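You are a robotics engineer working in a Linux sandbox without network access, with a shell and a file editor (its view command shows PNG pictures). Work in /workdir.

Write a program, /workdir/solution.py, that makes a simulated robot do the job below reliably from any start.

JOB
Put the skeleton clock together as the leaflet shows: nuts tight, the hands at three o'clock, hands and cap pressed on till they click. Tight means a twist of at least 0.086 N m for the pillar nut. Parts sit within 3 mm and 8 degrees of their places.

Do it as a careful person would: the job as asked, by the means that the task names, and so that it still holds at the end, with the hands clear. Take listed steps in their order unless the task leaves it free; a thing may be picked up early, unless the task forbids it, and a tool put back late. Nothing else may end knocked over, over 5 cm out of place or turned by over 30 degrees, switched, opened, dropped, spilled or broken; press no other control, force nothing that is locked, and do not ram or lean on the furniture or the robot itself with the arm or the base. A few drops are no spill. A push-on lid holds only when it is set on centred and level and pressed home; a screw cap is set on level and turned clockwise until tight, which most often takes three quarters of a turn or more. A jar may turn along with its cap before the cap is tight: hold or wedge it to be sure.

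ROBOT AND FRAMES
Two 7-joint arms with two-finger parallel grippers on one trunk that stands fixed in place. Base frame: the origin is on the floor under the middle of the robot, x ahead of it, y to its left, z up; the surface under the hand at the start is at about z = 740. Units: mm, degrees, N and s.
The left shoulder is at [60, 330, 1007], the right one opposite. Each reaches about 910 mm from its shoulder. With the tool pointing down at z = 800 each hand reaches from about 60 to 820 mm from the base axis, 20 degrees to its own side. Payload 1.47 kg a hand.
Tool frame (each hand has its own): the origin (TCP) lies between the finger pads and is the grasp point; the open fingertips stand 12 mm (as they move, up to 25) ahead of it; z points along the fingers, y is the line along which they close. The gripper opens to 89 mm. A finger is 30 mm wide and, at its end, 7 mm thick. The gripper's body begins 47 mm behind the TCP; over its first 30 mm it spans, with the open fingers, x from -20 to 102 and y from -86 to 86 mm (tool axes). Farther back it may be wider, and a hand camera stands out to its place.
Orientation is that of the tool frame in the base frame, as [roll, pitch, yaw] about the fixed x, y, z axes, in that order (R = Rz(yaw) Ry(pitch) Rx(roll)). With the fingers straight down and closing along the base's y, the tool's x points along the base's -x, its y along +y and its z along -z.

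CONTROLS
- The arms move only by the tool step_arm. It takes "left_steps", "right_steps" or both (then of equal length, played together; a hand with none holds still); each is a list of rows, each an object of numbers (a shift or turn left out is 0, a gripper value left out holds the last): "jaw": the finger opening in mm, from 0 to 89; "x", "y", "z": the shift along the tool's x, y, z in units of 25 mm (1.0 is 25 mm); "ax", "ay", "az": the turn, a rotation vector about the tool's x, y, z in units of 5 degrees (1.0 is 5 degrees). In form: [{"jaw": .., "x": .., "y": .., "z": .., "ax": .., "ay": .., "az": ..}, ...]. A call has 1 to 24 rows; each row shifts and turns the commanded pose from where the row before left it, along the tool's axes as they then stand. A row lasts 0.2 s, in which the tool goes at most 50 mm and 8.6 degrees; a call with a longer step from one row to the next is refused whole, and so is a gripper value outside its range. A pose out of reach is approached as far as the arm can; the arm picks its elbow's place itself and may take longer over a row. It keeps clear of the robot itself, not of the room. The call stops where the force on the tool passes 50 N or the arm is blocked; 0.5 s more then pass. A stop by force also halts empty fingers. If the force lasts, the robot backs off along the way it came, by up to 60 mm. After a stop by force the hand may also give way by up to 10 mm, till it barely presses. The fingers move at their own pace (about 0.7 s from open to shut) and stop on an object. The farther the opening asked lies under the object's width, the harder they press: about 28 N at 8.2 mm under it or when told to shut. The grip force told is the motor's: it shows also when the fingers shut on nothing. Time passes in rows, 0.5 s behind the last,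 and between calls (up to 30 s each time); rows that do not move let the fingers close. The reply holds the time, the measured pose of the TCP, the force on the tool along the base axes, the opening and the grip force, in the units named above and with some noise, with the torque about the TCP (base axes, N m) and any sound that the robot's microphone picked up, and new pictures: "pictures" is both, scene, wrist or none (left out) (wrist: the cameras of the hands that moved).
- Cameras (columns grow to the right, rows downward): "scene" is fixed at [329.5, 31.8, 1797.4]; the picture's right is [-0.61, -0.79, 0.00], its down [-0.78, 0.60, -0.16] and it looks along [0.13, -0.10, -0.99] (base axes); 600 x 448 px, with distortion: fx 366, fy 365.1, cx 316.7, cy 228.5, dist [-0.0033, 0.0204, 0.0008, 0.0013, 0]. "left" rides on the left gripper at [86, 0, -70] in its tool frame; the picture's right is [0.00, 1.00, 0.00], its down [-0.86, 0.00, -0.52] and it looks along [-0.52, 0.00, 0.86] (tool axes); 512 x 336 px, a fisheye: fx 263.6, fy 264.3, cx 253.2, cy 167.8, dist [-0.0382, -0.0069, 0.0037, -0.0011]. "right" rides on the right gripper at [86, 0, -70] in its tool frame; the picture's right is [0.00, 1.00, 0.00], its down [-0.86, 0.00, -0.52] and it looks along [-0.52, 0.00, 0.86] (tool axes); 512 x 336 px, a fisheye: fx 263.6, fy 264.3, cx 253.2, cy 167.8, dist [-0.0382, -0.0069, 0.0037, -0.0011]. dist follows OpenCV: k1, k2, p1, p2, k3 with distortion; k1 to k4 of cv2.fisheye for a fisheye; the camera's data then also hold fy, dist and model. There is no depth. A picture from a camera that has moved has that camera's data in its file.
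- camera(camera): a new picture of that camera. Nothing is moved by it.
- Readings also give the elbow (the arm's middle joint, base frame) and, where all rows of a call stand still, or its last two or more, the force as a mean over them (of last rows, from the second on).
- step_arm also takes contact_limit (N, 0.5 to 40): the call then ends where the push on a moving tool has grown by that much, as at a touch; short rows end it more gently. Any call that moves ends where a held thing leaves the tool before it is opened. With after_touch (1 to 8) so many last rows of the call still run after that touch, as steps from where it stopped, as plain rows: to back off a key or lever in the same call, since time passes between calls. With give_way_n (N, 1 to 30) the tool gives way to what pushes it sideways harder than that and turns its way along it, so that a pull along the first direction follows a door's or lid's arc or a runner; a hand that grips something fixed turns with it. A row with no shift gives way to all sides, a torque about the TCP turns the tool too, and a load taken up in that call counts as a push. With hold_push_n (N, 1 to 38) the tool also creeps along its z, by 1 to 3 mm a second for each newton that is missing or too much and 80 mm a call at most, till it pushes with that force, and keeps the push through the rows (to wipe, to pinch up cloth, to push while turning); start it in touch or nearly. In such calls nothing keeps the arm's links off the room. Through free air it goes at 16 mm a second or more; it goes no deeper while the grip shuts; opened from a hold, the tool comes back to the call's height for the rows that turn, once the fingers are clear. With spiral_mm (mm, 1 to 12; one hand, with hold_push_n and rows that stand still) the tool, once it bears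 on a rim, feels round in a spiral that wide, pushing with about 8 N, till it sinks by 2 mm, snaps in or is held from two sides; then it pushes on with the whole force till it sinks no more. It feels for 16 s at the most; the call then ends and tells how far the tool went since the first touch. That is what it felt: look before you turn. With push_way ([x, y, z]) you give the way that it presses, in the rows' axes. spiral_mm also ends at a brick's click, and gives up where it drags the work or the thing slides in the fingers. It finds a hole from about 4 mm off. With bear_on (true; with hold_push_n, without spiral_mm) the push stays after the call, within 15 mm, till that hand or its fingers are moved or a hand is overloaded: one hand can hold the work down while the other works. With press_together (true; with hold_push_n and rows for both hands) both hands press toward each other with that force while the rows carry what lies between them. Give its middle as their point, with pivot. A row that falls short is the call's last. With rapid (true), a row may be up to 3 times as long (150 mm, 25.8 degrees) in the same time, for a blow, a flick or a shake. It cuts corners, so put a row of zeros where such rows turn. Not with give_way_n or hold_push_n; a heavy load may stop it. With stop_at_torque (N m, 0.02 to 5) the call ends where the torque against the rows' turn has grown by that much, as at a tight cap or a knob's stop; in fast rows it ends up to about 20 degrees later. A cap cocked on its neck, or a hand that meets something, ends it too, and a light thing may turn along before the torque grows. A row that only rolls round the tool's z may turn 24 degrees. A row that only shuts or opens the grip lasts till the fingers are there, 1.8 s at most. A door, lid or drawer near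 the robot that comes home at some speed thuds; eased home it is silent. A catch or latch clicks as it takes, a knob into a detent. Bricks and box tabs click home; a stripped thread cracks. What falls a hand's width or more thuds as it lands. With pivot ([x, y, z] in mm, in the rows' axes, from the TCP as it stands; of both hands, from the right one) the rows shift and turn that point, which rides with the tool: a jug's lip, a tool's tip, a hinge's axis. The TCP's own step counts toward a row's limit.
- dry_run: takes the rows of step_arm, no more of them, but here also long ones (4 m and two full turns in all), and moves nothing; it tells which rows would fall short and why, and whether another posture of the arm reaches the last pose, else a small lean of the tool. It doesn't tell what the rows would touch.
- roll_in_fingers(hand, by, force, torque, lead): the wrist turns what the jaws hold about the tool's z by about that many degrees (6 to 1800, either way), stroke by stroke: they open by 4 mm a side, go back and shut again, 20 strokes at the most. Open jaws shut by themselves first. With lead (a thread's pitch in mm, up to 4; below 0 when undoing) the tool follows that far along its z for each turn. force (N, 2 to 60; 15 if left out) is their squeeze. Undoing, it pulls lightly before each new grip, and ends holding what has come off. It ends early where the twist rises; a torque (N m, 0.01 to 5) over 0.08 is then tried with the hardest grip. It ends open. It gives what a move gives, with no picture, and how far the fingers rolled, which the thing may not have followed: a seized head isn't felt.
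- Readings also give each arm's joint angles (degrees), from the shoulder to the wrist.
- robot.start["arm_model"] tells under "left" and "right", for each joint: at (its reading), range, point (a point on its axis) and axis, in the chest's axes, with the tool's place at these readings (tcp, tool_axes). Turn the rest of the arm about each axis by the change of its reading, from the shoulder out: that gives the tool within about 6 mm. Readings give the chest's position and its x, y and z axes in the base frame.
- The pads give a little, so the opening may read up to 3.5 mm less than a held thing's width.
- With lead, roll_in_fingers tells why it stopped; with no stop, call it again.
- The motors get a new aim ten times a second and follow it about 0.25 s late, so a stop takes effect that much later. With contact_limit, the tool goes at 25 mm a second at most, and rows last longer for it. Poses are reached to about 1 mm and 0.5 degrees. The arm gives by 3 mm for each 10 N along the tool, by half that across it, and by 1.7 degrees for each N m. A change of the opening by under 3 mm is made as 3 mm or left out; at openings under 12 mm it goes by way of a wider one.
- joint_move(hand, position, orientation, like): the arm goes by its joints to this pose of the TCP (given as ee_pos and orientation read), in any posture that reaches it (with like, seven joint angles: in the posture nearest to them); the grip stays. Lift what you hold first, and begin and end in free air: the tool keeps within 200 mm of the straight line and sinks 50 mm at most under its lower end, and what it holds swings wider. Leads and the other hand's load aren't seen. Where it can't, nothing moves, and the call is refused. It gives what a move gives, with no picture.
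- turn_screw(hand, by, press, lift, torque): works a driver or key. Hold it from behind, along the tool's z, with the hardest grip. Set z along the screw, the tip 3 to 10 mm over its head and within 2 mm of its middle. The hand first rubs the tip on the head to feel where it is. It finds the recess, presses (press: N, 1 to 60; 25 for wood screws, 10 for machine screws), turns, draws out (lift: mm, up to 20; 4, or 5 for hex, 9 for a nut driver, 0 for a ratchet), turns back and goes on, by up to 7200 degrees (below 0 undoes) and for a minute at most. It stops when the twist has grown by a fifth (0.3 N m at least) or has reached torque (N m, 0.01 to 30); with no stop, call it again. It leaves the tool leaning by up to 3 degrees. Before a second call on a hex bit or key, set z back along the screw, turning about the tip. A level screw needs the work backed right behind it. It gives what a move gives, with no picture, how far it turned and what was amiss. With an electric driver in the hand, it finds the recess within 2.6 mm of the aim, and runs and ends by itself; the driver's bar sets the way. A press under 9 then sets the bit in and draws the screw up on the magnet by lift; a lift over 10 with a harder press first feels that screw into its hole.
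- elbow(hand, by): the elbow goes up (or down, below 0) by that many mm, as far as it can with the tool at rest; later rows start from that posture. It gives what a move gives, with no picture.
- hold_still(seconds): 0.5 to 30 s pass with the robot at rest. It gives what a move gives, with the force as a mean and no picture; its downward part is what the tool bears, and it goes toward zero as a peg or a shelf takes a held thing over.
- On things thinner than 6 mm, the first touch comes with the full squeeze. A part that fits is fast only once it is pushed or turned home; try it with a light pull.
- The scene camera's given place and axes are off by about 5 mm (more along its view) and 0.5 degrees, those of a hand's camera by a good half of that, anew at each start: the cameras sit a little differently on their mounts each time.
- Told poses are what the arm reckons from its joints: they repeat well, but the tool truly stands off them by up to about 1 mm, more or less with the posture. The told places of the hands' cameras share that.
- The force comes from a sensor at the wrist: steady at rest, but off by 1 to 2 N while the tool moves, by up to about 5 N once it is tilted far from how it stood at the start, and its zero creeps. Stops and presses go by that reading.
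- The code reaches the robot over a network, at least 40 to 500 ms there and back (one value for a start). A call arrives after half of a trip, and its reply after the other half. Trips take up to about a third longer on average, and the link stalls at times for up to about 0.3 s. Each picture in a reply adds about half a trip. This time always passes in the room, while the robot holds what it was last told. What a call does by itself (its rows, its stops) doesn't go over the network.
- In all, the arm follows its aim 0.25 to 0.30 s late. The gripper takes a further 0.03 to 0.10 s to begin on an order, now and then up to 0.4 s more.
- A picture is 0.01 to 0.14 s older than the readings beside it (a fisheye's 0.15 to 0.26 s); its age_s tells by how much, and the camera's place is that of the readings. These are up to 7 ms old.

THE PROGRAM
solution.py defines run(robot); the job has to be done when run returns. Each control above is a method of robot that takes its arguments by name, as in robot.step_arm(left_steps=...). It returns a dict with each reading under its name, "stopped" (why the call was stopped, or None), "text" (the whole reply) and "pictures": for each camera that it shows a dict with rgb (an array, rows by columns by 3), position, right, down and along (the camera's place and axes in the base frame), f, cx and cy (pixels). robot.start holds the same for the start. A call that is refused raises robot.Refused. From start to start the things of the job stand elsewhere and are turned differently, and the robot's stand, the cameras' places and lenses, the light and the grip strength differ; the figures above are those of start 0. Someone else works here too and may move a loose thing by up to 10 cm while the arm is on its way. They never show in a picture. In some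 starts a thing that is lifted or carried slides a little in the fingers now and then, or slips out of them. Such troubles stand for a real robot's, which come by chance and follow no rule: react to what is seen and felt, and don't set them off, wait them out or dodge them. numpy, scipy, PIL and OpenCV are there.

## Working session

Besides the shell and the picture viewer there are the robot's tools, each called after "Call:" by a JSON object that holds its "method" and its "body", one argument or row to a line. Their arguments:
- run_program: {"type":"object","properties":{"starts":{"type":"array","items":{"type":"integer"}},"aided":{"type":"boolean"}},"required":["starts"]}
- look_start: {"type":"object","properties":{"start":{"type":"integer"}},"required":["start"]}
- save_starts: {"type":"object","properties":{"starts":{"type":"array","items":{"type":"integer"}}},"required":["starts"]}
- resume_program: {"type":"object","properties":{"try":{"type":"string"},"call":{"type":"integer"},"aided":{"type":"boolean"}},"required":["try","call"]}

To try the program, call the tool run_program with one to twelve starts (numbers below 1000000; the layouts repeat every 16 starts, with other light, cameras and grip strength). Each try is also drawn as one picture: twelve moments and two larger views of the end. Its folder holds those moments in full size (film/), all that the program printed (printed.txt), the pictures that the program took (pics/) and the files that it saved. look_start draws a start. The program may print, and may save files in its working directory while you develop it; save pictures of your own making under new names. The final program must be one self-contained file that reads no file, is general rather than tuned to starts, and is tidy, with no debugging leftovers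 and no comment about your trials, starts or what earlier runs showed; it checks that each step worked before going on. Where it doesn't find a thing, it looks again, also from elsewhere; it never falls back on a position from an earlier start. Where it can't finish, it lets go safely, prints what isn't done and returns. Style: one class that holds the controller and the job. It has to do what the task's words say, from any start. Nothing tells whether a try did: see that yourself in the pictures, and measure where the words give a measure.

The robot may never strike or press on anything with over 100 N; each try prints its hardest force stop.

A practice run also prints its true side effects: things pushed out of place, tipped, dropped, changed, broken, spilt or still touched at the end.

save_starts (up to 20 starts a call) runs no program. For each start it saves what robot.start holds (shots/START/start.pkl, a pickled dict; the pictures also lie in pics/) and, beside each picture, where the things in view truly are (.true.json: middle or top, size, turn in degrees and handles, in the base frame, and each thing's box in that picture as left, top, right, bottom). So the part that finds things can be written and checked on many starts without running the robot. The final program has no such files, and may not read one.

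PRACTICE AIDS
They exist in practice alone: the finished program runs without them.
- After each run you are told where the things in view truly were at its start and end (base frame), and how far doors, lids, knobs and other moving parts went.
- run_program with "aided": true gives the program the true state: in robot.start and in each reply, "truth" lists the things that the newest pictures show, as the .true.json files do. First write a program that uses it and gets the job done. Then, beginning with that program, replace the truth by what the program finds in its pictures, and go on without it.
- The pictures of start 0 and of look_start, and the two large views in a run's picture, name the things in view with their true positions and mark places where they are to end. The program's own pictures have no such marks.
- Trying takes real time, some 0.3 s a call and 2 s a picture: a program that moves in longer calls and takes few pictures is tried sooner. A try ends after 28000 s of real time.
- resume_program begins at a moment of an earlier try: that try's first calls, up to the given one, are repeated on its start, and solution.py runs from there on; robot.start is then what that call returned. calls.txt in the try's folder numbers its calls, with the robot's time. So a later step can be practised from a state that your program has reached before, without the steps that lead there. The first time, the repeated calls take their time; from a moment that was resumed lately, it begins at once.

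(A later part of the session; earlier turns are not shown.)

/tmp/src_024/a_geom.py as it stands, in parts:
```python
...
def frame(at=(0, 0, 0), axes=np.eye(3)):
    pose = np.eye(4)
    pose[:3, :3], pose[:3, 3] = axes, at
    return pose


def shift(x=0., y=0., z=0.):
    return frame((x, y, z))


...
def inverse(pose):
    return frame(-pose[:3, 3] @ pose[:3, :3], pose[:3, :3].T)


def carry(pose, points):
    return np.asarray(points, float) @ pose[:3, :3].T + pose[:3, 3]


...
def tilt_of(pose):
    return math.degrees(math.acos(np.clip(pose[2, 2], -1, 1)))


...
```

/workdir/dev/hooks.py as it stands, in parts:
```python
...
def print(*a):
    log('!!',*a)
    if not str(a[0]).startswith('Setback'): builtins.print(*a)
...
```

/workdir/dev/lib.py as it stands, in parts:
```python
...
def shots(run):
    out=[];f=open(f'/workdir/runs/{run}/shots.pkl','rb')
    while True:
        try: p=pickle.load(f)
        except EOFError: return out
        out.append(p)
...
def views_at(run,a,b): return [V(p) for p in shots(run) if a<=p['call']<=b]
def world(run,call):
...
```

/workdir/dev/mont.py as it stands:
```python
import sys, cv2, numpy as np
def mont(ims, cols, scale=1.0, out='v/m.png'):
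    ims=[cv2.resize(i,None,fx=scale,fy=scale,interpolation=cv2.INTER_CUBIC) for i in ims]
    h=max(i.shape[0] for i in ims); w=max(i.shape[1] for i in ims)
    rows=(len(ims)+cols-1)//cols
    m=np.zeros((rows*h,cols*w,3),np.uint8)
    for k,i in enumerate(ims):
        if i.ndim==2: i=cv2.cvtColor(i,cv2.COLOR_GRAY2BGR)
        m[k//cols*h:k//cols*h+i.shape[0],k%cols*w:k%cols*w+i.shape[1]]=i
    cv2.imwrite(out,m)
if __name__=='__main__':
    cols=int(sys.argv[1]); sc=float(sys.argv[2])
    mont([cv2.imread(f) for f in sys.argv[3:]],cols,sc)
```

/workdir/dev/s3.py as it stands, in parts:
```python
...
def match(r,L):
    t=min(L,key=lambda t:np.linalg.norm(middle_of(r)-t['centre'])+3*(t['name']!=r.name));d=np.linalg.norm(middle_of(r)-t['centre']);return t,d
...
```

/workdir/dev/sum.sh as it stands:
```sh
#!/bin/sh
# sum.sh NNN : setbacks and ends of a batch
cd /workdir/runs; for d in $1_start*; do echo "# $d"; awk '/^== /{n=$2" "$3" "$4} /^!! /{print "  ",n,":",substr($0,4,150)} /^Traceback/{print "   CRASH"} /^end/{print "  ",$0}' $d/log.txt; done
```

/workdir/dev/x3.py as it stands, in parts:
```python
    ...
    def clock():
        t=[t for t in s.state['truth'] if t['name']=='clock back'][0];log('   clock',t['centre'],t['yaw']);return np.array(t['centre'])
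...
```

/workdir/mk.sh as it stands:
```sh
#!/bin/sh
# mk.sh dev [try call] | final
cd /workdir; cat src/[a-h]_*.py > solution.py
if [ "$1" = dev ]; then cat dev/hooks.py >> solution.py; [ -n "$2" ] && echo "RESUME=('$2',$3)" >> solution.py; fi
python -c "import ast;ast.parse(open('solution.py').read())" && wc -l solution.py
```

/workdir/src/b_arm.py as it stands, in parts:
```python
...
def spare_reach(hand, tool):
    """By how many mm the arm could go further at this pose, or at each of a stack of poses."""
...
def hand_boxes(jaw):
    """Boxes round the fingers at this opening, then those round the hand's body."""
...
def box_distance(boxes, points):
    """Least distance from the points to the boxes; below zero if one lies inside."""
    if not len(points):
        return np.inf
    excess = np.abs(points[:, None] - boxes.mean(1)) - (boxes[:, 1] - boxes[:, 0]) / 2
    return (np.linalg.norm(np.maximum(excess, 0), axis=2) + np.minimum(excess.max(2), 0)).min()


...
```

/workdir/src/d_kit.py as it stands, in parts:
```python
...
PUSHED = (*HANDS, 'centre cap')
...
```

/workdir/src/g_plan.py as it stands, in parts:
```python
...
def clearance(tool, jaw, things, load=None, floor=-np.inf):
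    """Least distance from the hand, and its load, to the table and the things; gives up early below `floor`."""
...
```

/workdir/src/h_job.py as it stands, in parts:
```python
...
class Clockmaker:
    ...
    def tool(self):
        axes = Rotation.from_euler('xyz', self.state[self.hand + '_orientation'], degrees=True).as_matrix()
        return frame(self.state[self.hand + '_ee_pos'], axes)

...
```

Call:
{"method": "run_program", "body": {
  "starts": [124,125,126,127,128,129,130,131,132,133,134,135],
  "aided": true
}}

```text
start 124: the program ran to its end; ended at 1967 s after 706 calls; force stops 0; side effects: none; picture: runs/027_start124/film.png
truly, at the start (base frame, mm): clock back middle [585.0, 39.0, 797.0], turned -90.0 degrees; spring barrel middle [529.0, -206.0, 767.0], turned 14.0 degrees; great wheel middle [866.0, -209.0, 759.0], turned -34.0 degrees; copper wheel middle [716.0, -263.0, 756.0], turned -178.0 degrees; escape wheel middle [548.0, -328.0, 759.0], turned 102.0 degrees; blued anchor middle [629.0, -364.0, 759.0], turned -92.0 degrees; front plate middle [632.0, 307.0, 760.0], turned -88.0 degrees; small wheel middle [393.0, -145.0, 747.0], turned -147.0 degrees; hour wheel middle [690.0, -314.0, 752.0], turned 161.0 degrees; enamel dial middle [471.0, 302.0, 756.0], turned -88.0 degrees; pillar nut middle [632.0, -102.0, 753.0], turned 106.0 degrees; pillar nut middle [582.0, -124.0, 753.0], turned -12.0 degrees; pillar nut middle [598.0, -225.0, 753.0], turned -41.0 degrees; hour hand middle [476.0, -94.0, 752.0], turned 140.0 degrees; minute hand middle [741.0, 6.0, 744.0], turned 149.0 degrees; centre cap middle [406.0, -202.0, 747.0], turned -178.0 degrees
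truly, at the end (base frame, mm): clock back middle [584.0, 38.0, 797.0], turned -90.0 degrees; spring barrel middle [548.0, 38.0, 779.0], turned 36.0 degrees; great wheel middle [584.0, 38.0, 778.0], turned 7.0 degrees; copper wheel middle [596.0, 8.0, 778.0], turned 9.0 degrees; escape wheel middle [621.0, 22.0, 778.0], turned 115.0 degrees; blued anchor middle [623.0, 47.0, 778.0], turned -90.0 degrees; front plate middle [602.0, 39.0, 808.0], turned -90.0 degrees; small wheel middle [572.0, 63.0, 811.0], turned -78.0 degrees; hour wheel middle [584.0, 38.0, 816.0], turned -168.0 degrees; enamel dial middle [584.0, 38.0, 824.0], turned -90.0 degrees; pillar nut middle [556.0, -18.0, 809.0], turned 12.0 degrees; hour hand middle [584.0, 18.0, 834.0], turned -90.0 degrees; minute hand middle [618.0, 37.0, 843.0], turned -92.0 degrees; centre cap middle [584.0, 38.0, 854.0], turned -163.0 degrees; dial rest middle [539.0, 304.0, 746.0], turned -88.0 degrees; peg block middle [616.0, -159.0, 750.0], turned -89.0 degrees
The clock is put together.
[c706 t1967 cpu92] setbacks 0

start 125: the program ran to its end; ended at 1731 s after 705 calls; force stops 0; side effects: none; picture: runs/027_start125/film.png
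truly, at the start (base frame, mm): clock back middle [596.0, 10.0, 797.0], turned -87.0 degrees; spring barrel middle [309.0, -222.0, 760.0], turned 9.0 degrees; great wheel middle [785.0, -260.0, 759.0], turned 104.0 degrees; copper wheel middle [783.0, -338.0, 759.0], turned -58.0 degrees; escape wheel middle [730.0, -117.0, 759.0], turned -100.0 degrees; blued anchor middle [342.0, -112.0, 759.0], turned 85.0 degrees; front plate middle [680.0, 259.0, 760.0], turned -78.0 degrees; small wheel middle [418.0, -230.0, 747.0], turned -177.0 degrees; hour wheel middle [373.0, -30.0, 752.0], turned -34.0 degrees; enamel dial middle [522.0, 226.0, 756.0], turned -78.0 degrees; pillar nut middle [589.0, -183.0, 753.0], turned -117.0 degrees; pillar nut middle [548.0, -205.0, 753.0], turned 90.0 degrees; pillar nut middle [599.0, -374.0, 746.0], turned 119.0 degrees; hour hand middle [508.0, -200.0, 752.0], turned -104.0 degrees; minute hand middle [741.0, -42.0, 744.0], turned -3.0 degrees; centre cap middle [634.0, -305.0, 747.0], turned -158.0 degrees
truly, at the end (base frame, mm): clock back middle [596.0, 10.0, 797.0], turned -86.0 degrees; spring barrel middle [560.0, 8.0, 779.0], turned 12.0 degrees; great wheel middle [596.0, 10.0, 778.0], turned 162.0 degrees; copper wheel middle [609.0, -20.0, 778.0], turned -104.0 degrees; escape wheel middle [634.0, -4.0, 778.0], turned -96.0 degrees; blued anchor middle [634.0, 21.0, 778.0], turned -86.0 degrees; front plate middle [613.0, 11.0, 808.0], turned -86.0 degrees; small wheel middle [582.0, 34.0, 811.0], turned -82.0 degrees; hour wheel middle [595.0, 10.0, 816.0], turned -39.0 degrees; enamel dial middle [595.0, 10.0, 824.0], turned -86.0 degrees; pillar nut middle [571.0, -48.0, 809.0], turned -71.0 degrees; pillar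 nut middle [662.0, 14.0, 809.0], turned 76.0 degrees; pillar nut middle [564.0, 64.0, 809.0], turned -136.0 degrees; hour hand middle [597.0, -11.0, 834.0], turned -86.0 degrees; minute hand middle [629.0, 13.0, 843.0], turned -85.0 degrees; centre cap middle [596.0, 10.0, 854.0], turned 145.0 degrees
The clock is put together.
[c705 t1731 cpu122] setbacks 0

start 126: the program ran to its end; ended at 2104 s after 821 calls; force stops 0; side effects: none; picture: runs/027_start126/film.png
truly, at the start (base frame, mm): clock back middle [598.0, 58.0, 797.0], turned -93.0 degrees; spring barrel middle [636.0, -319.0, 760.0], turned -82.0 degrees; great wheel middle [815.0, -210.0, 759.0], turned -30.0 degrees; copper wheel middle [753.0, -35.0, 759.0], turned 73.0 degrees; escape wheel middle [392.0, 73.0, 759.0], turned 90.0 degrees; blued anchor middle [566.0, -310.0, 759.0], turned -81.0 degrees; front plate middle [709.0, 274.0, 760.0], turned -89.0 degrees; small wheel middle [606.0, -167.0, 755.0], turned 71.0 degrees; hour wheel middle [695.0, -200.0, 760.0], turned 77.0 degrees; enamel dial middle [547.0, 273.0, 756.0], turned -89.0 degrees; pillar nut middle [548.0, -100.0, 753.0], turned 90.0 degrees; pillar nut middle [548.0, -155.0, 753.0], turned 90.0 degrees; pillar nut middle [436.0, -296.0, 746.0], turned -41.0 degrees; hour hand middle [423.0, -84.0, 744.0], turned 148.0 degrees; minute hand middle [757.0, 92.0, 744.0], turned -15.0 degrees; centre cap middle [348.0, -93.0, 747.0], turned -163.0 degrees
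truly, at the end (base frame, mm): clock back middle [598.0, 59.0, 797.0], turned -93.0 degrees; spring barrel middle [562.0, 60.0, 779.0], turned -62.0 degrees; great wheel middle [598.0, 59.0, 778.0], turned 14.0 degrees; copper wheel middle [608.0, 28.0, 778.0], turned 163.0 degrees; escape wheel middle [634.0, 40.0, 778.0], turned 58.0 degrees; blued anchor middle [637.0, 65.0, 778.0], turned -96.0 degrees; front plate middle [616.0, 57.0, 808.0], turned -93.0 degrees; small wheel middle [587.0, 83.0, 811.0], turned 117.0 degrees; hour wheel middle [597.0, 59.0, 816.0], turned 86.0 degrees; enamel dial middle [598.0, 58.0, 824.0], turned -93.0 degrees; pillar nut middle [572.0, 116.0, 809.0], turned 3.0 degrees; pillar nut middle [567.0, 4.0, 809.0], turned 21.0 degrees; pillar nut middle [663.0, 55.0, 809.0], turned 18.0 degrees; hour hand middle [596.0, 38.0, 834.0], turned -94.0 degrees; minute hand middle [631.0, 57.0, 843.0], turned -93.0 degrees; centre cap middle [598.0, 59.0, 854.0], turned -136.0 degrees
The clock is put together.
[c821 t2104 cpu100] setbacks 1

start 127: the program ran to its end; ended at 2114 s after 849 calls; force stops 0; side effects: none; picture: runs/027_start127/film.png
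truly, at the start (base frame, mm): clock back middle [602.0, 103.0, 797.0], turned -90.0 degrees; spring barrel middle [617.0, -44.0, 767.0], turned -91.0 degrees; great wheel middle [720.0, -262.0, 759.0], turned 124.0 degrees; copper wheel middle [327.0, 6.0, 759.0], turned -162.0 degrees; escape wheel middle [763.0, -115.0, 755.0], turned -71.0 degrees; blued anchor middle [749.0, 68.0, 759.0], turned -47.0 degrees; front plate middle [771.0, 424.0, 753.0], turned -92.0 degrees; small wheel middle [447.0, 200.0, 747.0], turned 130.0 degrees; hour wheel middle [408.0, 125.0, 752.0], turned -170.0 degrees; enamel dial middle [558.0, 376.0, 756.0], turned -102.0 degrees; pillar nut middle [548.0, -50.0, 753.0], turned 90.0 degrees; pillar nut middle [610.0, -118.0, 753.0], turned -45.0 degrees; pillar nut middle [531.0, -222.0, 746.0], turned -67.0 degrees; hour hand middle [530.0, -99.0, 752.0], turned -87.0 degrees; minute hand middle [777.0, -44.0, 744.0], turned 171.0 degrees; centre cap middle [415.0, -117.0, 747.0], turned -67.0 degrees
truly, at the end (base frame, mm): clock back middle [601.0, 104.0, 797.0], turned -90.0 degrees; spring barrel middle [566.0, 104.0, 779.0], turned -93.0 degrees; great wheel middle [601.0, 104.0, 778.0], turned 170.0 degrees; copper wheel middle [613.0, 73.0, 778.0], turned -113.0 degrees; escape wheel middle [638.0, 87.0, 778.0], turned -110.0 degrees; front plate middle [619.0, 104.0, 808.0], turned -90.0 degrees; small wheel middle [590.0, 128.0, 811.0], turned 85.0 degrees; hour wheel middle [601.0, 104.0, 816.0], turned 154.0 degrees; enamel dial middle [602.0, 104.0, 824.0], turned -90.0 degrees; pillar nut middle [573.0, 48.0, 809.0], turned 69.0 degrees; pillar nut middle [573.0, 160.0, 809.0], turned -39.0 degrees; hour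 hand middle [601.0, 83.0, 834.0], turned -90.0 degrees; minute hand middle [635.0, 104.0, 843.0], turned -90.0 degrees; centre cap middle [601.0, 104.0, 854.0], turned -51.0 degrees; dial rest middle [624.0, 361.0, 746.0], turned -103.0 degrees
The clock is put together.
[c849 t2114 cpu112] setbacks 2

start 128: the program ran to its end; ended at 2008 s after 787 calls; force stops 0; side effects: none; picture: runs/027_start128/film.png
truly, at the start (base frame, mm): clock back middle [582.0, 1.0, 797.0], turned -89.0 degrees; spring barrel middle [504.0, -353.0, 760.0], turned 40.0 degrees; great wheel middle [731.0, 69.0, 759.0], turned -179.0 degrees; copper wheel middle [704.0, -343.0, 759.0], turned 164.0 degrees; escape wheel middle [366.0, -130.0, 759.0], turned 153.0 degrees; blued anchor middle [850.0, -263.0, 759.0], turned -68.0 degrees; front plate middle [595.0, 206.0, 760.0], turned -104.0 degrees; small wheel middle [385.0, 11.0, 747.0], turned -152.0 degrees; hour wheel middle [720.0, -55.0, 756.0], turned -81.0 degrees; enamel dial middle [438.0, 245.0, 756.0], turned -104.0 degrees; pillar nut middle [613.0, -166.0, 753.0], turned -169.0 degrees; pillar nut middle [647.0, -207.0, 753.0], turned -146.0 degrees; pillar nut middle [575.0, -328.0, 746.0], turned -90.0 degrees; hour hand middle [514.0, -172.0, 752.0], turned -90.0 degrees; minute hand middle [704.0, -14.0, 744.0], turned -3.0 degrees; centre cap middle [522.0, -240.0, 755.0], turned 174.0 degrees
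truly, at the end (base frame, mm): clock back middle [582.0, 1.0, 797.0], turned -89.0 degrees; spring barrel middle [545.0, 0.0, 779.0], turned 70.0 degrees; great wheel middle [582.0, 1.0, 778.0], turned 156.0 degrees; copper wheel middle [594.0, -30.0, 778.0], turned 151.0 degrees; escape wheel middle [619.0, -16.0, 778.0], turned 139.0 degrees; blued anchor middle [620.0, 11.0, 778.0], turned -92.0 degrees; front plate middle [600.0, 1.0, 808.0], turned -89.0 degrees; small wheel middle [569.0, 25.0, 811.0], turned -93.0 degrees; hour wheel middle [581.0, 0.0, 816.0], turned -39.0 degrees; enamel dial middle [582.0, 1.0, 824.0], turned -88.0 degrees; pillar nut middle [555.0, -56.0, 809.0], turned -133.0 degrees; pillar nut middle [552.0, 56.0, 809.0], turned -125.0 degrees; hour hand middle [582.0, -20.0, 834.0], turned -90.0 degrees; minute hand middle [615.0, 2.0, 843.0], turned -88.0 degrees; centre cap middle [582.0, 1.0, 854.0], turned -169.0 degrees; dial rest middle [504.0, 229.0, 746.0], turned -104.0 degrees
The clock is put together.
[c787 t2008 cpu115] setbacks 1

start 129: the program ran to its end; ended at 1794 s after 731 calls; force stops 0; side effects: none; picture: runs/027_start129/film.png
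truly, at the start (base frame, mm): clock back middle [590.0, 50.0, 797.0], turned -90.0 degrees; spring barrel middle [557.0, -334.0, 760.0], turned -16.0 degrees; great wheel middle [671.0, -301.0, 759.0], turned 73.0 degrees; copper wheel middle [868.0, -262.0, 759.0], turned 135.0 degrees; escape wheel middle [615.0, -180.0, 767.0], turned -113.0 degrees; blued anchor middle [751.0, -56.0, 759.0], turned 112.0 degrees; front plate middle [655.0, 304.0, 760.0], turned -83.0 degrees; small wheel middle [361.0, 67.0, 747.0], turned -90.0 degrees; hour wheel middle [417.0, -194.0, 752.0], turned -153.0 degrees; enamel dial middle [495.0, 284.0, 756.0], turned -83.0 degrees; pillar nut middle [603.0, -65.0, 749.0], turned 86.0 degrees; pillar nut middle [550.0, -126.0, 753.0], turned 157.0 degrees; pillar nut middle [566.0, -182.0, 753.0], turned 103.0 degrees; hour hand middle [433.0, 1.0, 744.0], turned -87.0 degrees; minute hand middle [742.0, -14.0, 744.0], turned 92.0 degrees; centre cap middle [520.0, -190.0, 754.0], turned 155.0 degrees
truly, at the end (base frame, mm): clock back middle [590.0, 50.0, 797.0], turned -89.0 degrees; spring barrel middle [554.0, 50.0, 779.0], turned 16.0 degrees; great wheel middle [590.0, 51.0, 778.0], turned 119.0 degrees; copper wheel middle [602.0, 20.0, 778.0], turned -122.0 degrees; escape wheel middle [627.0, 34.0, 778.0], turned -113.0 degrees; front plate middle [608.0, 50.0, 808.0], turned -89.0 degrees; small wheel middle [578.0, 74.0, 811.0], turned -44.0 degrees; hour wheel middle [590.0, 50.0, 816.0], turned -141.0 degrees; enamel dial middle [590.0, 50.0, 824.0], turned -89.0 degrees; pillar nut middle [561.0, 106.0, 809.0], turned -97.0 degrees; pillar nut middle [563.0, -6.0, 809.0], turned 136.0 degrees; hour hand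 middle [591.0, 30.0, 834.0], turned -88.0 degrees; minute hand middle [624.0, 50.0, 843.0], turned -90.0 degrees; centre cap middle [590.0, 50.0, 854.0], turned 171.0 degrees; dial rest middle [562.0, 292.0, 746.0], turned -83.0 degrees; peg block middle [617.0, -155.0, 750.0], turned -90.0 degrees
The clock is put together.
[c731 t1794 cpu93] setbacks 1

start 130: the program ran to its end; ended at 1771 s after 702 calls; force stops 0; side effects: none; picture: runs/027_start130/film.png
truly, at the start (base frame, mm): clock back middle [595.0, 101.0, 797.0], turned -92.0 degrees; spring barrel middle [871.0, -196.0, 760.0], turned -75.0 degrees; great wheel middle [588.0, -294.0, 759.0], turned 141.0 degrees; copper wheel middle [672.0, -225.0, 759.0], turned -174.0 degrees; escape wheel middle [411.0, 91.0, 759.0], turned -1.0 degrees; blued anchor middle [365.0, -93.0, 759.0], turned -105.0 degrees; front plate middle [662.0, 306.0, 760.0], turned -89.0 degrees; small wheel middle [592.0, -30.0, 755.0], turned 84.0 degrees; hour wheel middle [353.0, 1.0, 752.0], turned -121.0 degrees; enamel dial middle [501.0, 303.0, 756.0], turned -89.0 degrees; pillar nut middle [560.0, -114.0, 753.0], turned -169.0 degrees; pillar nut middle [599.0, -128.0, 753.0], turned -97.0 degrees; pillar nut middle [469.0, -254.0, 746.0], turned -19.0 degrees; hour hand middle [499.0, -35.0, 752.0], turned -131.0 degrees; minute hand middle [718.0, 92.0, 744.0], turned -2.0 degrees; centre cap middle [580.0, -226.0, 747.0], turned -47.0 degrees
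truly, at the end (base frame, mm): clock back middle [595.0, 101.0, 797.0], turned -91.0 degrees; spring barrel middle [559.0, 101.0, 779.0], turned -13.0 degrees; great wheel middle [594.0, 101.0, 778.0], turned -174.0 degrees; copper wheel middle [606.0, 70.0, 778.0], turned -86.0 degrees; escape wheel middle [631.0, 83.0, 778.0], turned -33.0 degrees; blued anchor middle [634.0, 109.0, 778.0], turned -89.0 degrees; front plate middle [613.0, 101.0, 808.0], turned -91.0 degrees; small wheel middle [583.0, 125.0, 811.0], turned 49.0 degrees; hour wheel middle [595.0, 101.0, 816.0], turned -132.0 degrees; enamel dial middle [595.0, 101.0, 824.0], turned -91.0 degrees; hour hand middle [594.0, 80.0, 834.0], turned -91.0 degrees; minute hand middle [628.0, 101.0, 843.0], turned -90.0 degrees; centre cap middle [595.0, 101.0, 854.0], turned -17.0 degrees; dial rest middle [568.0, 304.0, 746.0], turned -89.0 degrees
The clock is put together.
[c702 t1771 cpu84] setbacks 1

start 131: the program ran to its end; ended at 2048 s after 776 calls; force stops 0; side effects: none; picture: runs/027_start131/film.png
truly, at the start (base frame, mm): clock back middle [618.0, 48.0, 797.0], turned -92.0 degrees; spring barrel middle [419.0, 19.0, 760.0], turned 114.0 degrees; great wheel middle [412.0, -207.0, 759.0], turned 133.0 degrees; copper wheel middle [800.0, -322.0, 759.0], turned 33.0 degrees; escape wheel middle [661.0, -130.0, 767.0], turned -122.0 degrees; blued anchor middle [642.0, -343.0, 759.0], turned 13.0 degrees; front plate middle [752.0, 281.0, 760.0], turned -91.0 degrees; small wheel middle [591.0, -219.0, 755.0], turned 77.0 degrees; hour wheel middle [770.0, -106.0, 760.0], turned 76.0 degrees; enamel dial middle [590.0, 284.0, 756.0], turned -91.0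 degrees; pillar nut middle [713.0, -116.0, 753.0], turned 45.0 degrees; pillar nut middle [588.0, -147.0, 753.0], turned -103.0 degrees; pillar nut middle [678.0, -231.0, 753.0], turned 39.0 degrees; hour hand middle [553.0, -92.0, 752.0], turned -117.0 degrees; minute hand middle [789.0, -5.0, 744.0], turned -110.0 degrees; centre cap middle [493.0, -211.0, 747.0], turned 121.0 degrees
truly, at the end (base frame, mm): clock back middle [618.0, 48.0, 797.0], turned -92.0 degrees; spring barrel middle [582.0, 49.0, 779.0], turned 98.0 degrees; great wheel middle [617.0, 48.0, 778.0], turned 161.0 degrees; copper wheel middle [628.0, 16.0, 778.0], turned 127.0 degrees; escape wheel middle [654.0, 29.0, 778.0], turned -124.0 degrees; blued anchor middle [657.0, 55.0, 778.0], turned -91.0 degrees; front plate middle [636.0, 48.0, 808.0], turned -92.0 degrees; small wheel middle [607.0, 73.0, 811.0], turned 172.0 degrees; hour wheel middle [617.0, 48.0, 816.0], turned 90.0 degrees; enamel dial middle [617.0, 48.0, 824.0], turned -92.0 degrees; pillar nut middle [592.0, 105.0, 809.0], turned 64.0 degrees; hour hand middle [616.0, 27.0, 834.0], turned -93.0 degrees; minute hand middle [651.0, 46.0, 843.0], turned -93.0 degrees; centre cap middle [618.0, 48.0, 854.0], turned 134.0 degrees; dial rest middle [658.0, 283.0, 746.0], turned -91.0 degrees
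The clock is put together.
[c776 t2047 cpu97] setbacks 2

start 132: the program ran to its end; ended at 2104 s after 799 calls; force stops 0; side effects: none; picture: runs/027_start132/film.png
truly, at the start (base frame, mm): clock back middle [570.0, 50.0, 797.0], turned -90.0 degrees; spring barrel middle [742.0, 64.0, 764.0], turned -16.0 degrees; great wheel middle [411.0, -249.0, 759.0], turned 167.0 degrees; copper wheel middle [784.0, -229.0, 759.0], turned -99.0 degrees; escape wheel middle [403.0, 117.0, 759.0], turned 145.0 degrees; blued anchor middle [366.0, -118.0, 759.0], turned 11.0 degrees; front plate middle [677.0, 257.0, 760.0], turned -90.0 degrees; small wheel middle [619.0, -220.0, 755.0], turned -170.0 degrees; hour wheel middle [582.0, -291.0, 752.0], turned -57.0 degrees; enamel dial middle [516.0, 256.0, 756.0], turned -90.0 degrees; pillar nut middle [541.0, -122.0, 753.0], turned 176.0 degrees; pillar nut middle [548.0, -155.0, 753.0], turned 90.0 degrees; pillar nut middle [560.0, -225.0, 753.0], turned -2.0 degrees; hour hand middle [352.0, -19.0, 744.0], turned -175.0 degrees; minute hand middle [734.0, 71.0, 744.0], turned 4.0 degrees; centre cap middle [397.0, -179.0, 747.0], turned 139.0 degrees
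truly, at the end (base frame, mm): clock back middle [570.0, 51.0, 797.0], turned -90.0 degrees; spring barrel middle [535.0, 50.0, 779.0], turned -48.0 degrees; great wheel middle [570.0, 51.0, 778.0], turned -156.0 degrees; copper wheel middle [583.0, 20.0, 778.0], turned -4.0 degrees; escape wheel middle [608.0, 34.0, 778.0], turned 101.0 degrees; blued anchor middle [610.0, 60.0, 778.0], turned -92.0 degrees; front plate middle [589.0, 51.0, 808.0], turned -89.0 degrees; small wheel middle [559.0, 75.0, 811.0], turned -78.0 degrees; hour wheel middle [570.0, 51.0, 816.0], turned -38.0 degrees; enamel dial middle [570.0, 51.0, 824.0], turned -90.0 degrees; pillar nut middle [636.0, 51.0, 809.0], turned 179.0 degrees; pillar nut middle [543.0, -5.0, 809.0], turned 18.0 degrees; pillar nut middle [542.0, 107.0, 809.0], turned 63.0 degrees; hour hand middle [570.0, 30.0, 834.0], turned -90.0 degrees; minute hand middle [604.0, 51.0, 843.0], turned -89.0 degrees; centre cap middle [570.0, 51.0, 854.0], turned 140.0 degrees
The clock is put together.
[c799 t2104 cpu127] setbacks 1

start 133: the program ran to its end; ended at 1998 s after 864 calls; force stops 0; side effects: none; picture: runs/027_start133/film.png
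truly, at the start (base frame, mm): clock back middle [690.0, 50.0, 797.0], turned -90.0 degrees; spring barrel middle [840.0, 129.0, 760.0], turned 123.0 degrees; great wheel middle [839.0, -79.0, 767.0], turned -72.0 degrees; copper wheel middle [478.0, -119.0, 759.0], turned 7.0 degrees; escape wheel middle [526.0, -38.0, 759.0], turned 144.0 degrees; blued anchor middle [477.0, -232.0, 759.0], turned 168.0 degrees; front plate middle [775.0, 286.0, 760.0], turned -81.0 degrees; small wheel middle [775.0, -323.0, 747.0], turned 165.0 degrees; hour wheel middle [847.0, -291.0, 752.0], turned -172.0 degrees; enamel dial middle [616.0, 260.0, 756.0], turned -81.0 degrees; pillar nut middle [702.0, -58.0, 750.0], turned 3.0 degrees; pillar nut middle [651.0, -160.0, 753.0], turned -91.0 degrees; pillar nut middle [662.0, -299.0, 746.0], turned 114.0 degrees; hour hand middle [635.0, -83.0, 752.0], turned -21.0 degrees; minute hand middle [840.0, 19.0, 744.0], turned 15.0 degrees; centre cap middle [700.0, -310.0, 747.0], turned 144.0 degrees
truly, at the end (base frame, mm): clock back middle [653.0, 63.0, 797.0], turned -89.0 degrees; spring barrel middle [618.0, 63.0, 779.0], turned 120.0 degrees; great wheel middle [654.0, 64.0, 778.0], turned -39.0 degrees; copper wheel middle [666.0, 32.0, 778.0], turned -4.0 degrees; escape wheel middle [691.0, 47.0, 778.0], turned -155.0 degrees; blued anchor middle [692.0, 73.0, 778.0], turned -91.0 degrees; front plate middle [671.0, 64.0, 808.0], turned -89.0 degrees; small wheel middle [641.0, 87.0, 811.0], turned -93.0 degrees; hour wheel middle [654.0, 63.0, 816.0], turned -156.0 degrees; enamel dial middle [653.0, 64.0, 824.0], turned -89.0 degrees; pillar nut middle [625.0, 119.0, 809.0], turned -162.0 degrees; pillar nut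 middle [626.0, 7.0, 809.0], turned 167.0 degrees; hour hand middle [654.0, 43.0, 834.0], turned -90.0 degrees; minute hand middle [687.0, 64.0, 843.0], turned -88.0 degrees; centre cap middle [653.0, 63.0, 854.0], turned -167.0 degrees
The clock is put together.
[c864 t1998 cpu105] setbacks 1

start 134: the program ran to its end; ended at 2373 s after 1058 calls; force stops 0; side effects: none; picture: runs/027_start134/film.png
truly, at the start (base frame, mm): clock back middle [667.0, 146.0, 797.0], turned 91.0 degrees; spring barrel middle [768.0, -263.0, 760.0], turned 136.0 degrees; great wheel middle [834.0, 210.0, 759.0], turned -134.0 degrees; copper wheel middle [517.0, -143.0, 759.0], turned -17.0 degrees; escape wheel middle [693.0, -130.0, 767.0], turned -84.0 degrees; blued anchor middle [564.0, -120.0, 747.0], turned -170.0 degrees; front plate middle [772.0, 446.0, 755.0], turned -16.0 degrees; small wheel middle [866.0, 74.0, 747.0], turned 99.0 degrees; hour wheel middle [471.0, 50.0, 752.0], turned -57.0 degrees; enamel dial middle [586.0, 390.0, 756.0], turned -99.0 degrees; pillar nut middle [704.0, 21.0, 753.0], turned -1.0 degrees; pillar nut middle [674.0, -76.0, 753.0], turned -33.0 degrees; pillar nut middle [676.0, -198.0, 746.0], turned -26.0 degrees; hour hand middle [575.0, -47.0, 746.0], turned -86.0 degrees; minute hand middle [804.0, 104.0, 744.0], turned -3.0 degrees; centre cap middle [446.0, -58.0, 747.0], turned -49.0 degrees
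truly, at the end (base frame, mm): clock back middle [667.0, 147.0, 797.0], turned 92.0 degrees; spring barrel middle [703.0, 148.0, 779.0], turned -114.0 degrees; great wheel middle [667.0, 146.0, 778.0], turned -104.0 degrees; copper wheel middle [654.0, 177.0, 778.0], turned 40.0 degrees; escape wheel middle [629.0, 162.0, 778.0], turned 10.0 degrees; blued anchor middle [628.0, 137.0, 778.0], turned 93.0 degrees; front plate middle [649.0, 146.0, 808.0], turned 92.0 degrees; small wheel middle [680.0, 123.0, 811.0], turned 47.0 degrees; hour wheel middle [667.0, 146.0, 816.0], turned -81.0 degrees; enamel dial middle [666.0, 147.0, 824.0], turned 92.0 degrees; pillar nut middle [601.0, 144.0, 809.0], turned -25.0 degrees; pillar nut middle [693.0, 204.0, 809.0], turned 86.0 degrees; hour hand middle [665.0, 167.0, 834.0], turned 94.0 degrees; minute hand middle [633.0, 145.0, 843.0], turned 93.0 degrees; centre cap middle [667.0, 147.0, 854.0], turned -18.0 degrees
The clock is put together.
[c1058 t2373 cpu167] setbacks 5

start 135: the program ran to its end; ended at 1886 s after 781 calls; force stops 0; side effects: none; picture: runs/027_start135/film.png
truly, at the start (base frame, mm): clock back middle [590.0, 50.0, 797.0], turned -90.0 degrees; spring barrel middle [892.0, -231.0, 760.0], turned 178.0 degrees; great wheel middle [383.0, -68.0, 759.0], turned 107.0 degrees; copper wheel middle [597.0, -300.0, 759.0], turned -150.0 degrees; escape wheel middle [762.0, -25.0, 759.0], turned -99.0 degrees; blued anchor middle [389.0, -180.0, 759.0], turned -62.0 degrees; front plate middle [734.0, 258.0, 760.0], turned -90.0 degrees; small wheel middle [444.0, 164.0, 747.0], turned 104.0 degrees; hour wheel middle [618.0, -221.0, 760.0], turned 52.0 degrees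; enamel dial middle [572.0, 258.0, 756.0], turned -90.0 degrees; pillar nut middle [583.0, -69.0, 751.0], turned -135.0 degrees; pillar nut middle [582.0, -138.0, 753.0], turned 118.0 degrees; pillar nut middle [548.0, -210.0, 753.0], turned 90.0 degrees; hour hand middle [387.0, 35.0, 744.0], turned 47.0 degrees; minute hand middle [738.0, 40.0, 744.0], turned 5.0 degrees; centre cap middle [384.0, -225.0, 747.0], turned -80.0 degrees
truly, at the end (base frame, mm): clock back middle [590.0, 50.0, 797.0], turned -90.0 degrees; spring barrel middle [554.0, 50.0, 779.0], turned -159.0 degrees; great wheel middle [590.0, 50.0, 778.0], turned 108.0 degrees; copper wheel middle [601.0, 19.0, 778.0], turned 18.0 degrees; escape wheel middle [627.0, 33.0, 778.0], turned -108.0 degrees; front plate middle [608.0, 51.0, 808.0], turned -90.0 degrees; small wheel middle [578.0, 74.0, 811.0], turned 74.0 degrees; hour wheel middle [589.0, 50.0, 816.0], turned 65.0 degrees; enamel dial middle [590.0, 51.0, 824.0], turned -90.0 degrees; pillar nut middle [562.0, 106.0, 809.0], turned 84.0 degrees; pillar nut middle [562.0, -6.0, 809.0], turned 144.0 degrees; hour hand middle [590.0, 29.0, 834.0], turned -89.0 degrees; minute hand middle [623.0, 50.0, 843.0], turned -89.0 degrees; centre cap middle [590.0, 50.0, 854.0], turned -58.0 degrees; dial rest middle [640.0, 258.0, 746.0], turned -90.0 degrees; peg block middle [618.0, -155.0, 750.0], turned -90.0 degrees
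The clock is put together.
[c781 t1886 cpu98] setbacks 0
```

```bash
cd /workdir && ./mk.sh final && dev/sum.sh 027 | grep -v "put together\|end \[" | cut -c1-130; cd dev && export OMP_NUM_THREADS=1 && python check.py 027 | grep -v " ok$"; cd ..; grep -B4 "did not get hold" runs/027_start*/log.txt | cut -c10-170
```

```text
2022 solution.py
# 027_start124
# 027_start125
# 027_start126
   hour wheel [c535 : Setback: the hour wheel slipped out of the fingers
# 027_start127
   blued anchor [c281 : Setback: the blued anchor slipped out of the fingers
   blued anchor [c297 : Setback: the blued anchor slipped out of the fingers
# 027_start128
   copper wheel [c169 : Setback: the copper wheel slipped out of the fingers
# 027_start129
   spring barrel [c78 : Setback: the spring barrel has moved
# 027_start130
   hour hand [c566 : Setback: the fingers did not get hold of the hour hand
# 027_start131
   minute hand [c643 : Setback: the fingers did not get hold of the minute hand
   minute hand [c662 : Setback: the fingers did not get hold of the minute hand
# 027_start132
   hour hand [c563 : Setback: the fingers did not get hold of the hour hand
# 027_start133
   great wheel [c173 : Setback: the great wheel has moved
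# 027_start134
   great wheel [c151 : Setback: the great wheel has shifted in the fingers
   hour hand [c731 : Setback: the hour hand has moved
   hour hand [c773 : Setback: the fingers did not get hold of the hour hand
   minute hand [c935 : Setback: the fingers did not get hold of the minute hand
   minute hand [c949 : Setback: the arm fell short of its goal
# 027_start135
start130/log.txt-   -> left hour hand [514.8 -19.4 748.3] y-131.1 t0.0 s0.61 (err [ 0. -1.  1.] y-131.0 t0) [c572 t1534 cpu74] J[-10, 45, 59, 100, -41, 59, -56] 
start130/log.txt-  grasp hour hand left w 13.4 jaw 29.4 tilt 0 roll -4 cost 0.0
start130/log.txt-    grasp c575 [ 0.3 -0.5 -0. ] [ 0.  -0.   0.5] s0.71 L252
start130/log.txt-    touch [ 0.3  0.4 -5.3] [-1.4  0.2  2.6]
start130/log.txt:!! Setback: the fingers did not get hold of the hour hand

start131/log.txt-  grasp minute hand right w 13.4 jaw 29.4 tilt 24 roll 50 cost 8.1
start131/log.txt-    joints park [c655 t1803 cpu84] J[-17, -48, 12, 150, 10, 78, -10] side -65 ez 1240
start131/log.txt-    grasp c658 [ 0.8  1.3 -0. ] [-0.  0.  0.] s0.69 L328
start131/log.txt-    touch [  0.    1.8 -15.8] [ 3.  -2.1  1. ]
start131/log.txt:!! Setback: the fingers did not get hold of the minute hand

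start131/log.txt-   -> right minute hand [758.4   7.2 739.5] y-110.1 t0.1 s0.71 (err [ 1.  1. -0.] y-110.0 t0) [c669 t1832 cpu87] J[39, 55, -25, 64, 23, 47, 70] 
start131/log.txt-  grasp minute hand right w 13.4 jaw 29.4 tilt 24 roll -130 cost 9.4
start131/log.txt-    grasp c672 [-0.7 -0.5 -0. ] [-0.   0.  -0.2] s0.52 L338
start131/log.txt-    touch [ -0.2  -0.6 -18.7] [ 2.2 -1.7  1. ]
start131/log.txt:!! Setback: the fingers did not get hold of the minute hand

start132/log.txt-  grasp hour hand right w 13.4 jaw 29.4 tilt 0 roll -101 cost 0.0
start132/log.txt-    grasp c571 [ 0.1 -0.7 -0.1] [ 0.  -0.   1.3] s0.62 L223
start132/log.txt-    jaw 0 0.0 [373.5 -17.4 767. ] y-54.4 t179.9 [-0.5 -0.4  0.5]
start132/log.txt-    jaw 29.4 28.7 [373.5 -17.4 767. ] y-54.4 t179.9 [-0.7 -0.4  0.6]
start132/log.txt:!! Setback: the fingers did not get hold of the hour hand

start134/log.txt-  grasp hour hand left w 13.4 jaw 29.4 tilt 0 roll 7 cost 2.4
start134/log.txt-    grasp c781 [-0.5  0.8 -0. ] [-0.   0.  -0.4] s0.33 L184
start134/log.txt-    jaw 0 10.0 [503.5 435.2 768.7] y20.0 t179.9 [-0.7  1.   0.2]
start134/log.txt-    jaw 29.4 29.2 [503.5 435.1 768.7] y20.0 t179.9 [-0.7  0.7  0.2]
start134/log.txt:!! Setback: the fingers did not get hold of the hour hand

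start134/log.txt-  grasp minute hand right w 13.4 jaw 29.4 tilt 36 roll 16 cost 8.5
start134/log.txt-    joints park [c943 t2175 cpu159] J[-24, -50, 18, 149, 14, 80, -15] side -94 ez 1234
start134/log.txt-    grasp c946 [ 0.5  1.3 -0. ] [0.  0.  0.3] s0.80 L284
start134/log.txt-    touch [  0.5   0.4 -23. ] [ 1.3 -0.3  0.7]
start134/log.txt:!! Setback: the fingers did not get hold of the minute hand
```

```bash
cd /workdir/dev && export OMP_NUM_THREADS=1 && python - <<'EOF'
from lib import *
for run,c,back in(('027_start131',658,15.8),('027_start131',672,18.7),('027_start134',946,23),('027_start130',575,5.3)):
    w=world(run,c);v=views_at(run,c,c)[0];part=[p for p in w.parts if p.name==w.steps_left[0].name][0]
    hub=carry(part.pose,(0,0,4));d=(inverse(v.tool)@np.r_[hub,1])[:3]
    print(run,c,'hub in tool',d.round(1),'tilt',round(180-tilt_of(v.tool)))
    for z in (0,10,20,25,30,35,40,45):
        T=v.tool@shift(z=z);print('  ',z,{t.name[:5]:round(float(clearance(T,29,[t])),1) for t in w.things if clearance(T,29,[t])<min(12,clearance(T,29,[]))})
EOF
```

```text
027_start131 658 hub in tool [-11.3  -0.1  69.3] tilt 24
   0 {}
   10 {'clock': 10.2}
   20 {'clock': 10.2}
   25 {'clock': 10.2}
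   30 {'clock': 9.5}
   35 {'clock': 8.8, 'minut': 9.5}
   40 {'minut': 6.8}
   45 {'minut': 1.8}
027_start131 672 hub in tool [11.7 -0.2 69. ] tilt 24
   0 {'clock': 11.6}
   10 {'clock': 9.6}
   20 {'clock': 9.6}
   25 {'clock': 9.6}
   30 {'clock': 8.7}
   35 {'clock': 8.1, 'minut': 9.4}
   40 {'minut': 6.5}
   45 {'minut': 1.5}
027_start134 946 hub in tool [-12.8  -0.4  88.7] tilt 36
   0 {}
   10 {'clock': 10.8}
   20 {'clock': 10.6}
   25 {'clock': 10.6}
   30 {'clock': 10.1}
   35 {'clock': 9.3}
   40 {'clock': 9.1}
   45 {'clock': 9.1}
027_start130 575 hub in tool [-0.9  0.5 68. ] tilt 0
   0 {}
   10 {'clock': 9.1}
   20 {'clock': 7.7}
   25 {'clock': 7.7}
   30 {'clock': 7.7, 'hour ': 11.9}
   35 {'clock': 7.7, 'hour ': 8.6}
   40 {'clock': 6.2, 'peg b': 8.0, 'hour ': 6.4}
   45 {'clock': 6.2, 'peg b': 3.0, 'hour ': 1.4}
```

```bash
cd /workdir/dev && export OMP_NUM_THREADS=1 && python - <<'EOF'
from lib import *
for run,c,z in(('027_start131',658,45-15.8),('027_start131',672,45-18.7),('027_start134',946,65-23),('027_start130',575,45-5.3)):
    w=world(run,c);v=views_at(run,c,c)[0];T=v.tool@shift(z=z);B=hand_boxes(29)
    print(run,c,'tool',T[:3,3].round(),'spare',round(float(spare_reach(v.hand,T))),'x axis',T[:3,0].round(2))
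    for t in w.things:
        P=carry(t.pose,t.shape.cloud);Q=carry(inverse(T),P);D=np.array([[box_distance(B[i:i+1],q[None]) for i in range(len(B))] for q in Q[np.linalg.norm(Q,axis=1)<260][::2]]) if (np.linalg.norm(Q,axis=1)<260).any() else None
        if D is None: continue
        k=np.linalg.norm(Q,axis=1)<260;Qk,Pk=Q[k][::2],P[k][::2]
        for b in range(len(B)):
            i=D[:,b].argmin()
            if D[i,b]<15: print('   ',t.name,'box',b,round(D[i,b],1),'tool',Qk[i].round(),'world',Pk[i].round())
EOF
grep -A3 "grasp c658\|grasp c672" ../runs/027_start131/log.txt | cut -c1-260 | head -12
```

```text
027_start131 658 tool [756.   1. 785.] spare 20 x axis [0.32 0.86 0.41]
    clock box 7 10.2 tool [ 12. -61. -40.] world [698.  17. 827.]
    clock box 8 9.8 tool [  5. -61. -44.] world [694.  10. 827.]
    minute hand box 0 13.8 tool [-13.   5.  34.] world [762.   1. 749.]
    minute hand box 4 13.6 tool [-13.  -5.  34.] world [752.   4. 749.]
027_start131 672 tool [756.   2. 788.] spare 19 x axis [-0.31 -0.86 -0.4 ]
    clock box 3 9.6 tool [-11.  60. -39.] world [698.  17. 827.]
    clock box 8 10.0 tool [ -4.  61. -42.] world [694.  10. 827.]
027_start134 946 tool [790.  60. 789.] spare 22 x axis [0.6  0.54 0.59]
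    clock box 7 10.6 tool [ -7. -61. -43.] world [726.  84. 820.]
    clock box 8 9.1 tool [ -3. -61. -49.] world [726.  84. 828.]
027_start130 575 tool [514. -19. 781.] spare 151 x axis [ 0.75 -0.66  0.  ]
    clock box 7 7.7 tool [-20. -58. -47.] world [538.  38. 828.]
    clock box 8 6.2 tool [-20. -58. -47.] world [538.  38. 828.]
    peg board box 0 8.3 tool [-9. 14. 32.] world [499. -24. 748.]
    peg board box 4 10.5 tool [ 22. -13.  32.] world [539. -24. 749.]
    hour hand box 0 6.7 tool [ 1. 15. 31.] world [505. -31. 750.]
    hour hand box 4 8.3 tool [-1. -6. 24.] world [518. -14. 757.]
    grasp c658 [ 0.8  1.3 -0. ] [-0.  0.  0.] s0.69 L328
    touch [  0.    1.8 -15.8] [ 3.  -2.1  1. ]
!! Setback: the fingers did not get hold of the minute hand
  recover [c662 t1819 cpu84] [753.3  -8.4 811.3] y69.7 t156.0 28.9 J[15, 62, 11, 55, 12, 49, -57] side -10 ez 1101 ["right joints allow a turn about the tool's z of: [240.0, -130.0]"]
--
    grasp c672 [-0.7 -0.5 -0. ] [-0.   0.  -0.2] s0.52 L338
    touch [ -0.2  -0.6 -18.7] [ 2.2 -1.7  1. ]
!! Setback: the fingers did not get hold of the minute hand
  recover [c675 t1847 cpu88] [751.2 -10.  814.4] y69.9 t156.2 28.9 J[30, 62, -18, 54, 42, 55, 111] side 36 ez 1101 ["right joints allow a turn about the tool's z of: [70.0, -310.0]"]
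```

```bash
cd /workdir/dev && export OMP_NUM_THREADS=1 && python - <<'EOF'
from lib import *
import re,os
R=[]
for d in sorted(glob.glob('/workdir/runs/02[2467]_start*')):
    run=os.path.basename(d);L=open(d+'/log.txt').read().split('\n');S=None
    for i,l in enumerate(L):
        m=re.match(r'\s+grasp c(\d+) ',l)
        if not m: continue
        ok=any(x.startswith('   held') for x in L[i+1:i+3]);c=int(m.group(1));w=world(run,c)
        if w.steps_left[0].name not in PUSHED or len(w.steps_left)>3: continue
        S=S or {p['call']:p for p in shots(run) if p['tag']=='grasp'}
        if c not in S: continue
        p=S[c];T=frame(p['tcp'],p['R']);parts=[q for q in w.parts if q.name==w.steps_left[0].name]
        if not parts: continue
        z=carry(inverse(T),carry(parts[0].pose,(0,0,4)))[2]-23
        Q=carry(inverse(T@shift(z=z))@w.clock.pose,w.clock.shape.cloud);k=(abs(Q[:,0])<18)&(Q[:,2]<-49)&(Q[:,2]>-90)
        if k.any() and abs(Q[k,1]).min()<85: R.append((round(abs(Q[k,1]).min()),ok,run[:3]+run[9:],c))
print(sorted(R))
EOF
```

```text
Traceback (most recent call last):
  File "<stdin>", line 9, in <module>
  File "/workdir/dev/lib.py", line 74, in world
    w=Record(**best);S={**SHAPES,'peg board':PEG_BOARD,'rack':RACK,'leaflet':LEAFLET,'clock':CLOCK}
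TypeError: types.SimpleNamespace() argument after ** must be a mapping, not NoneType
```

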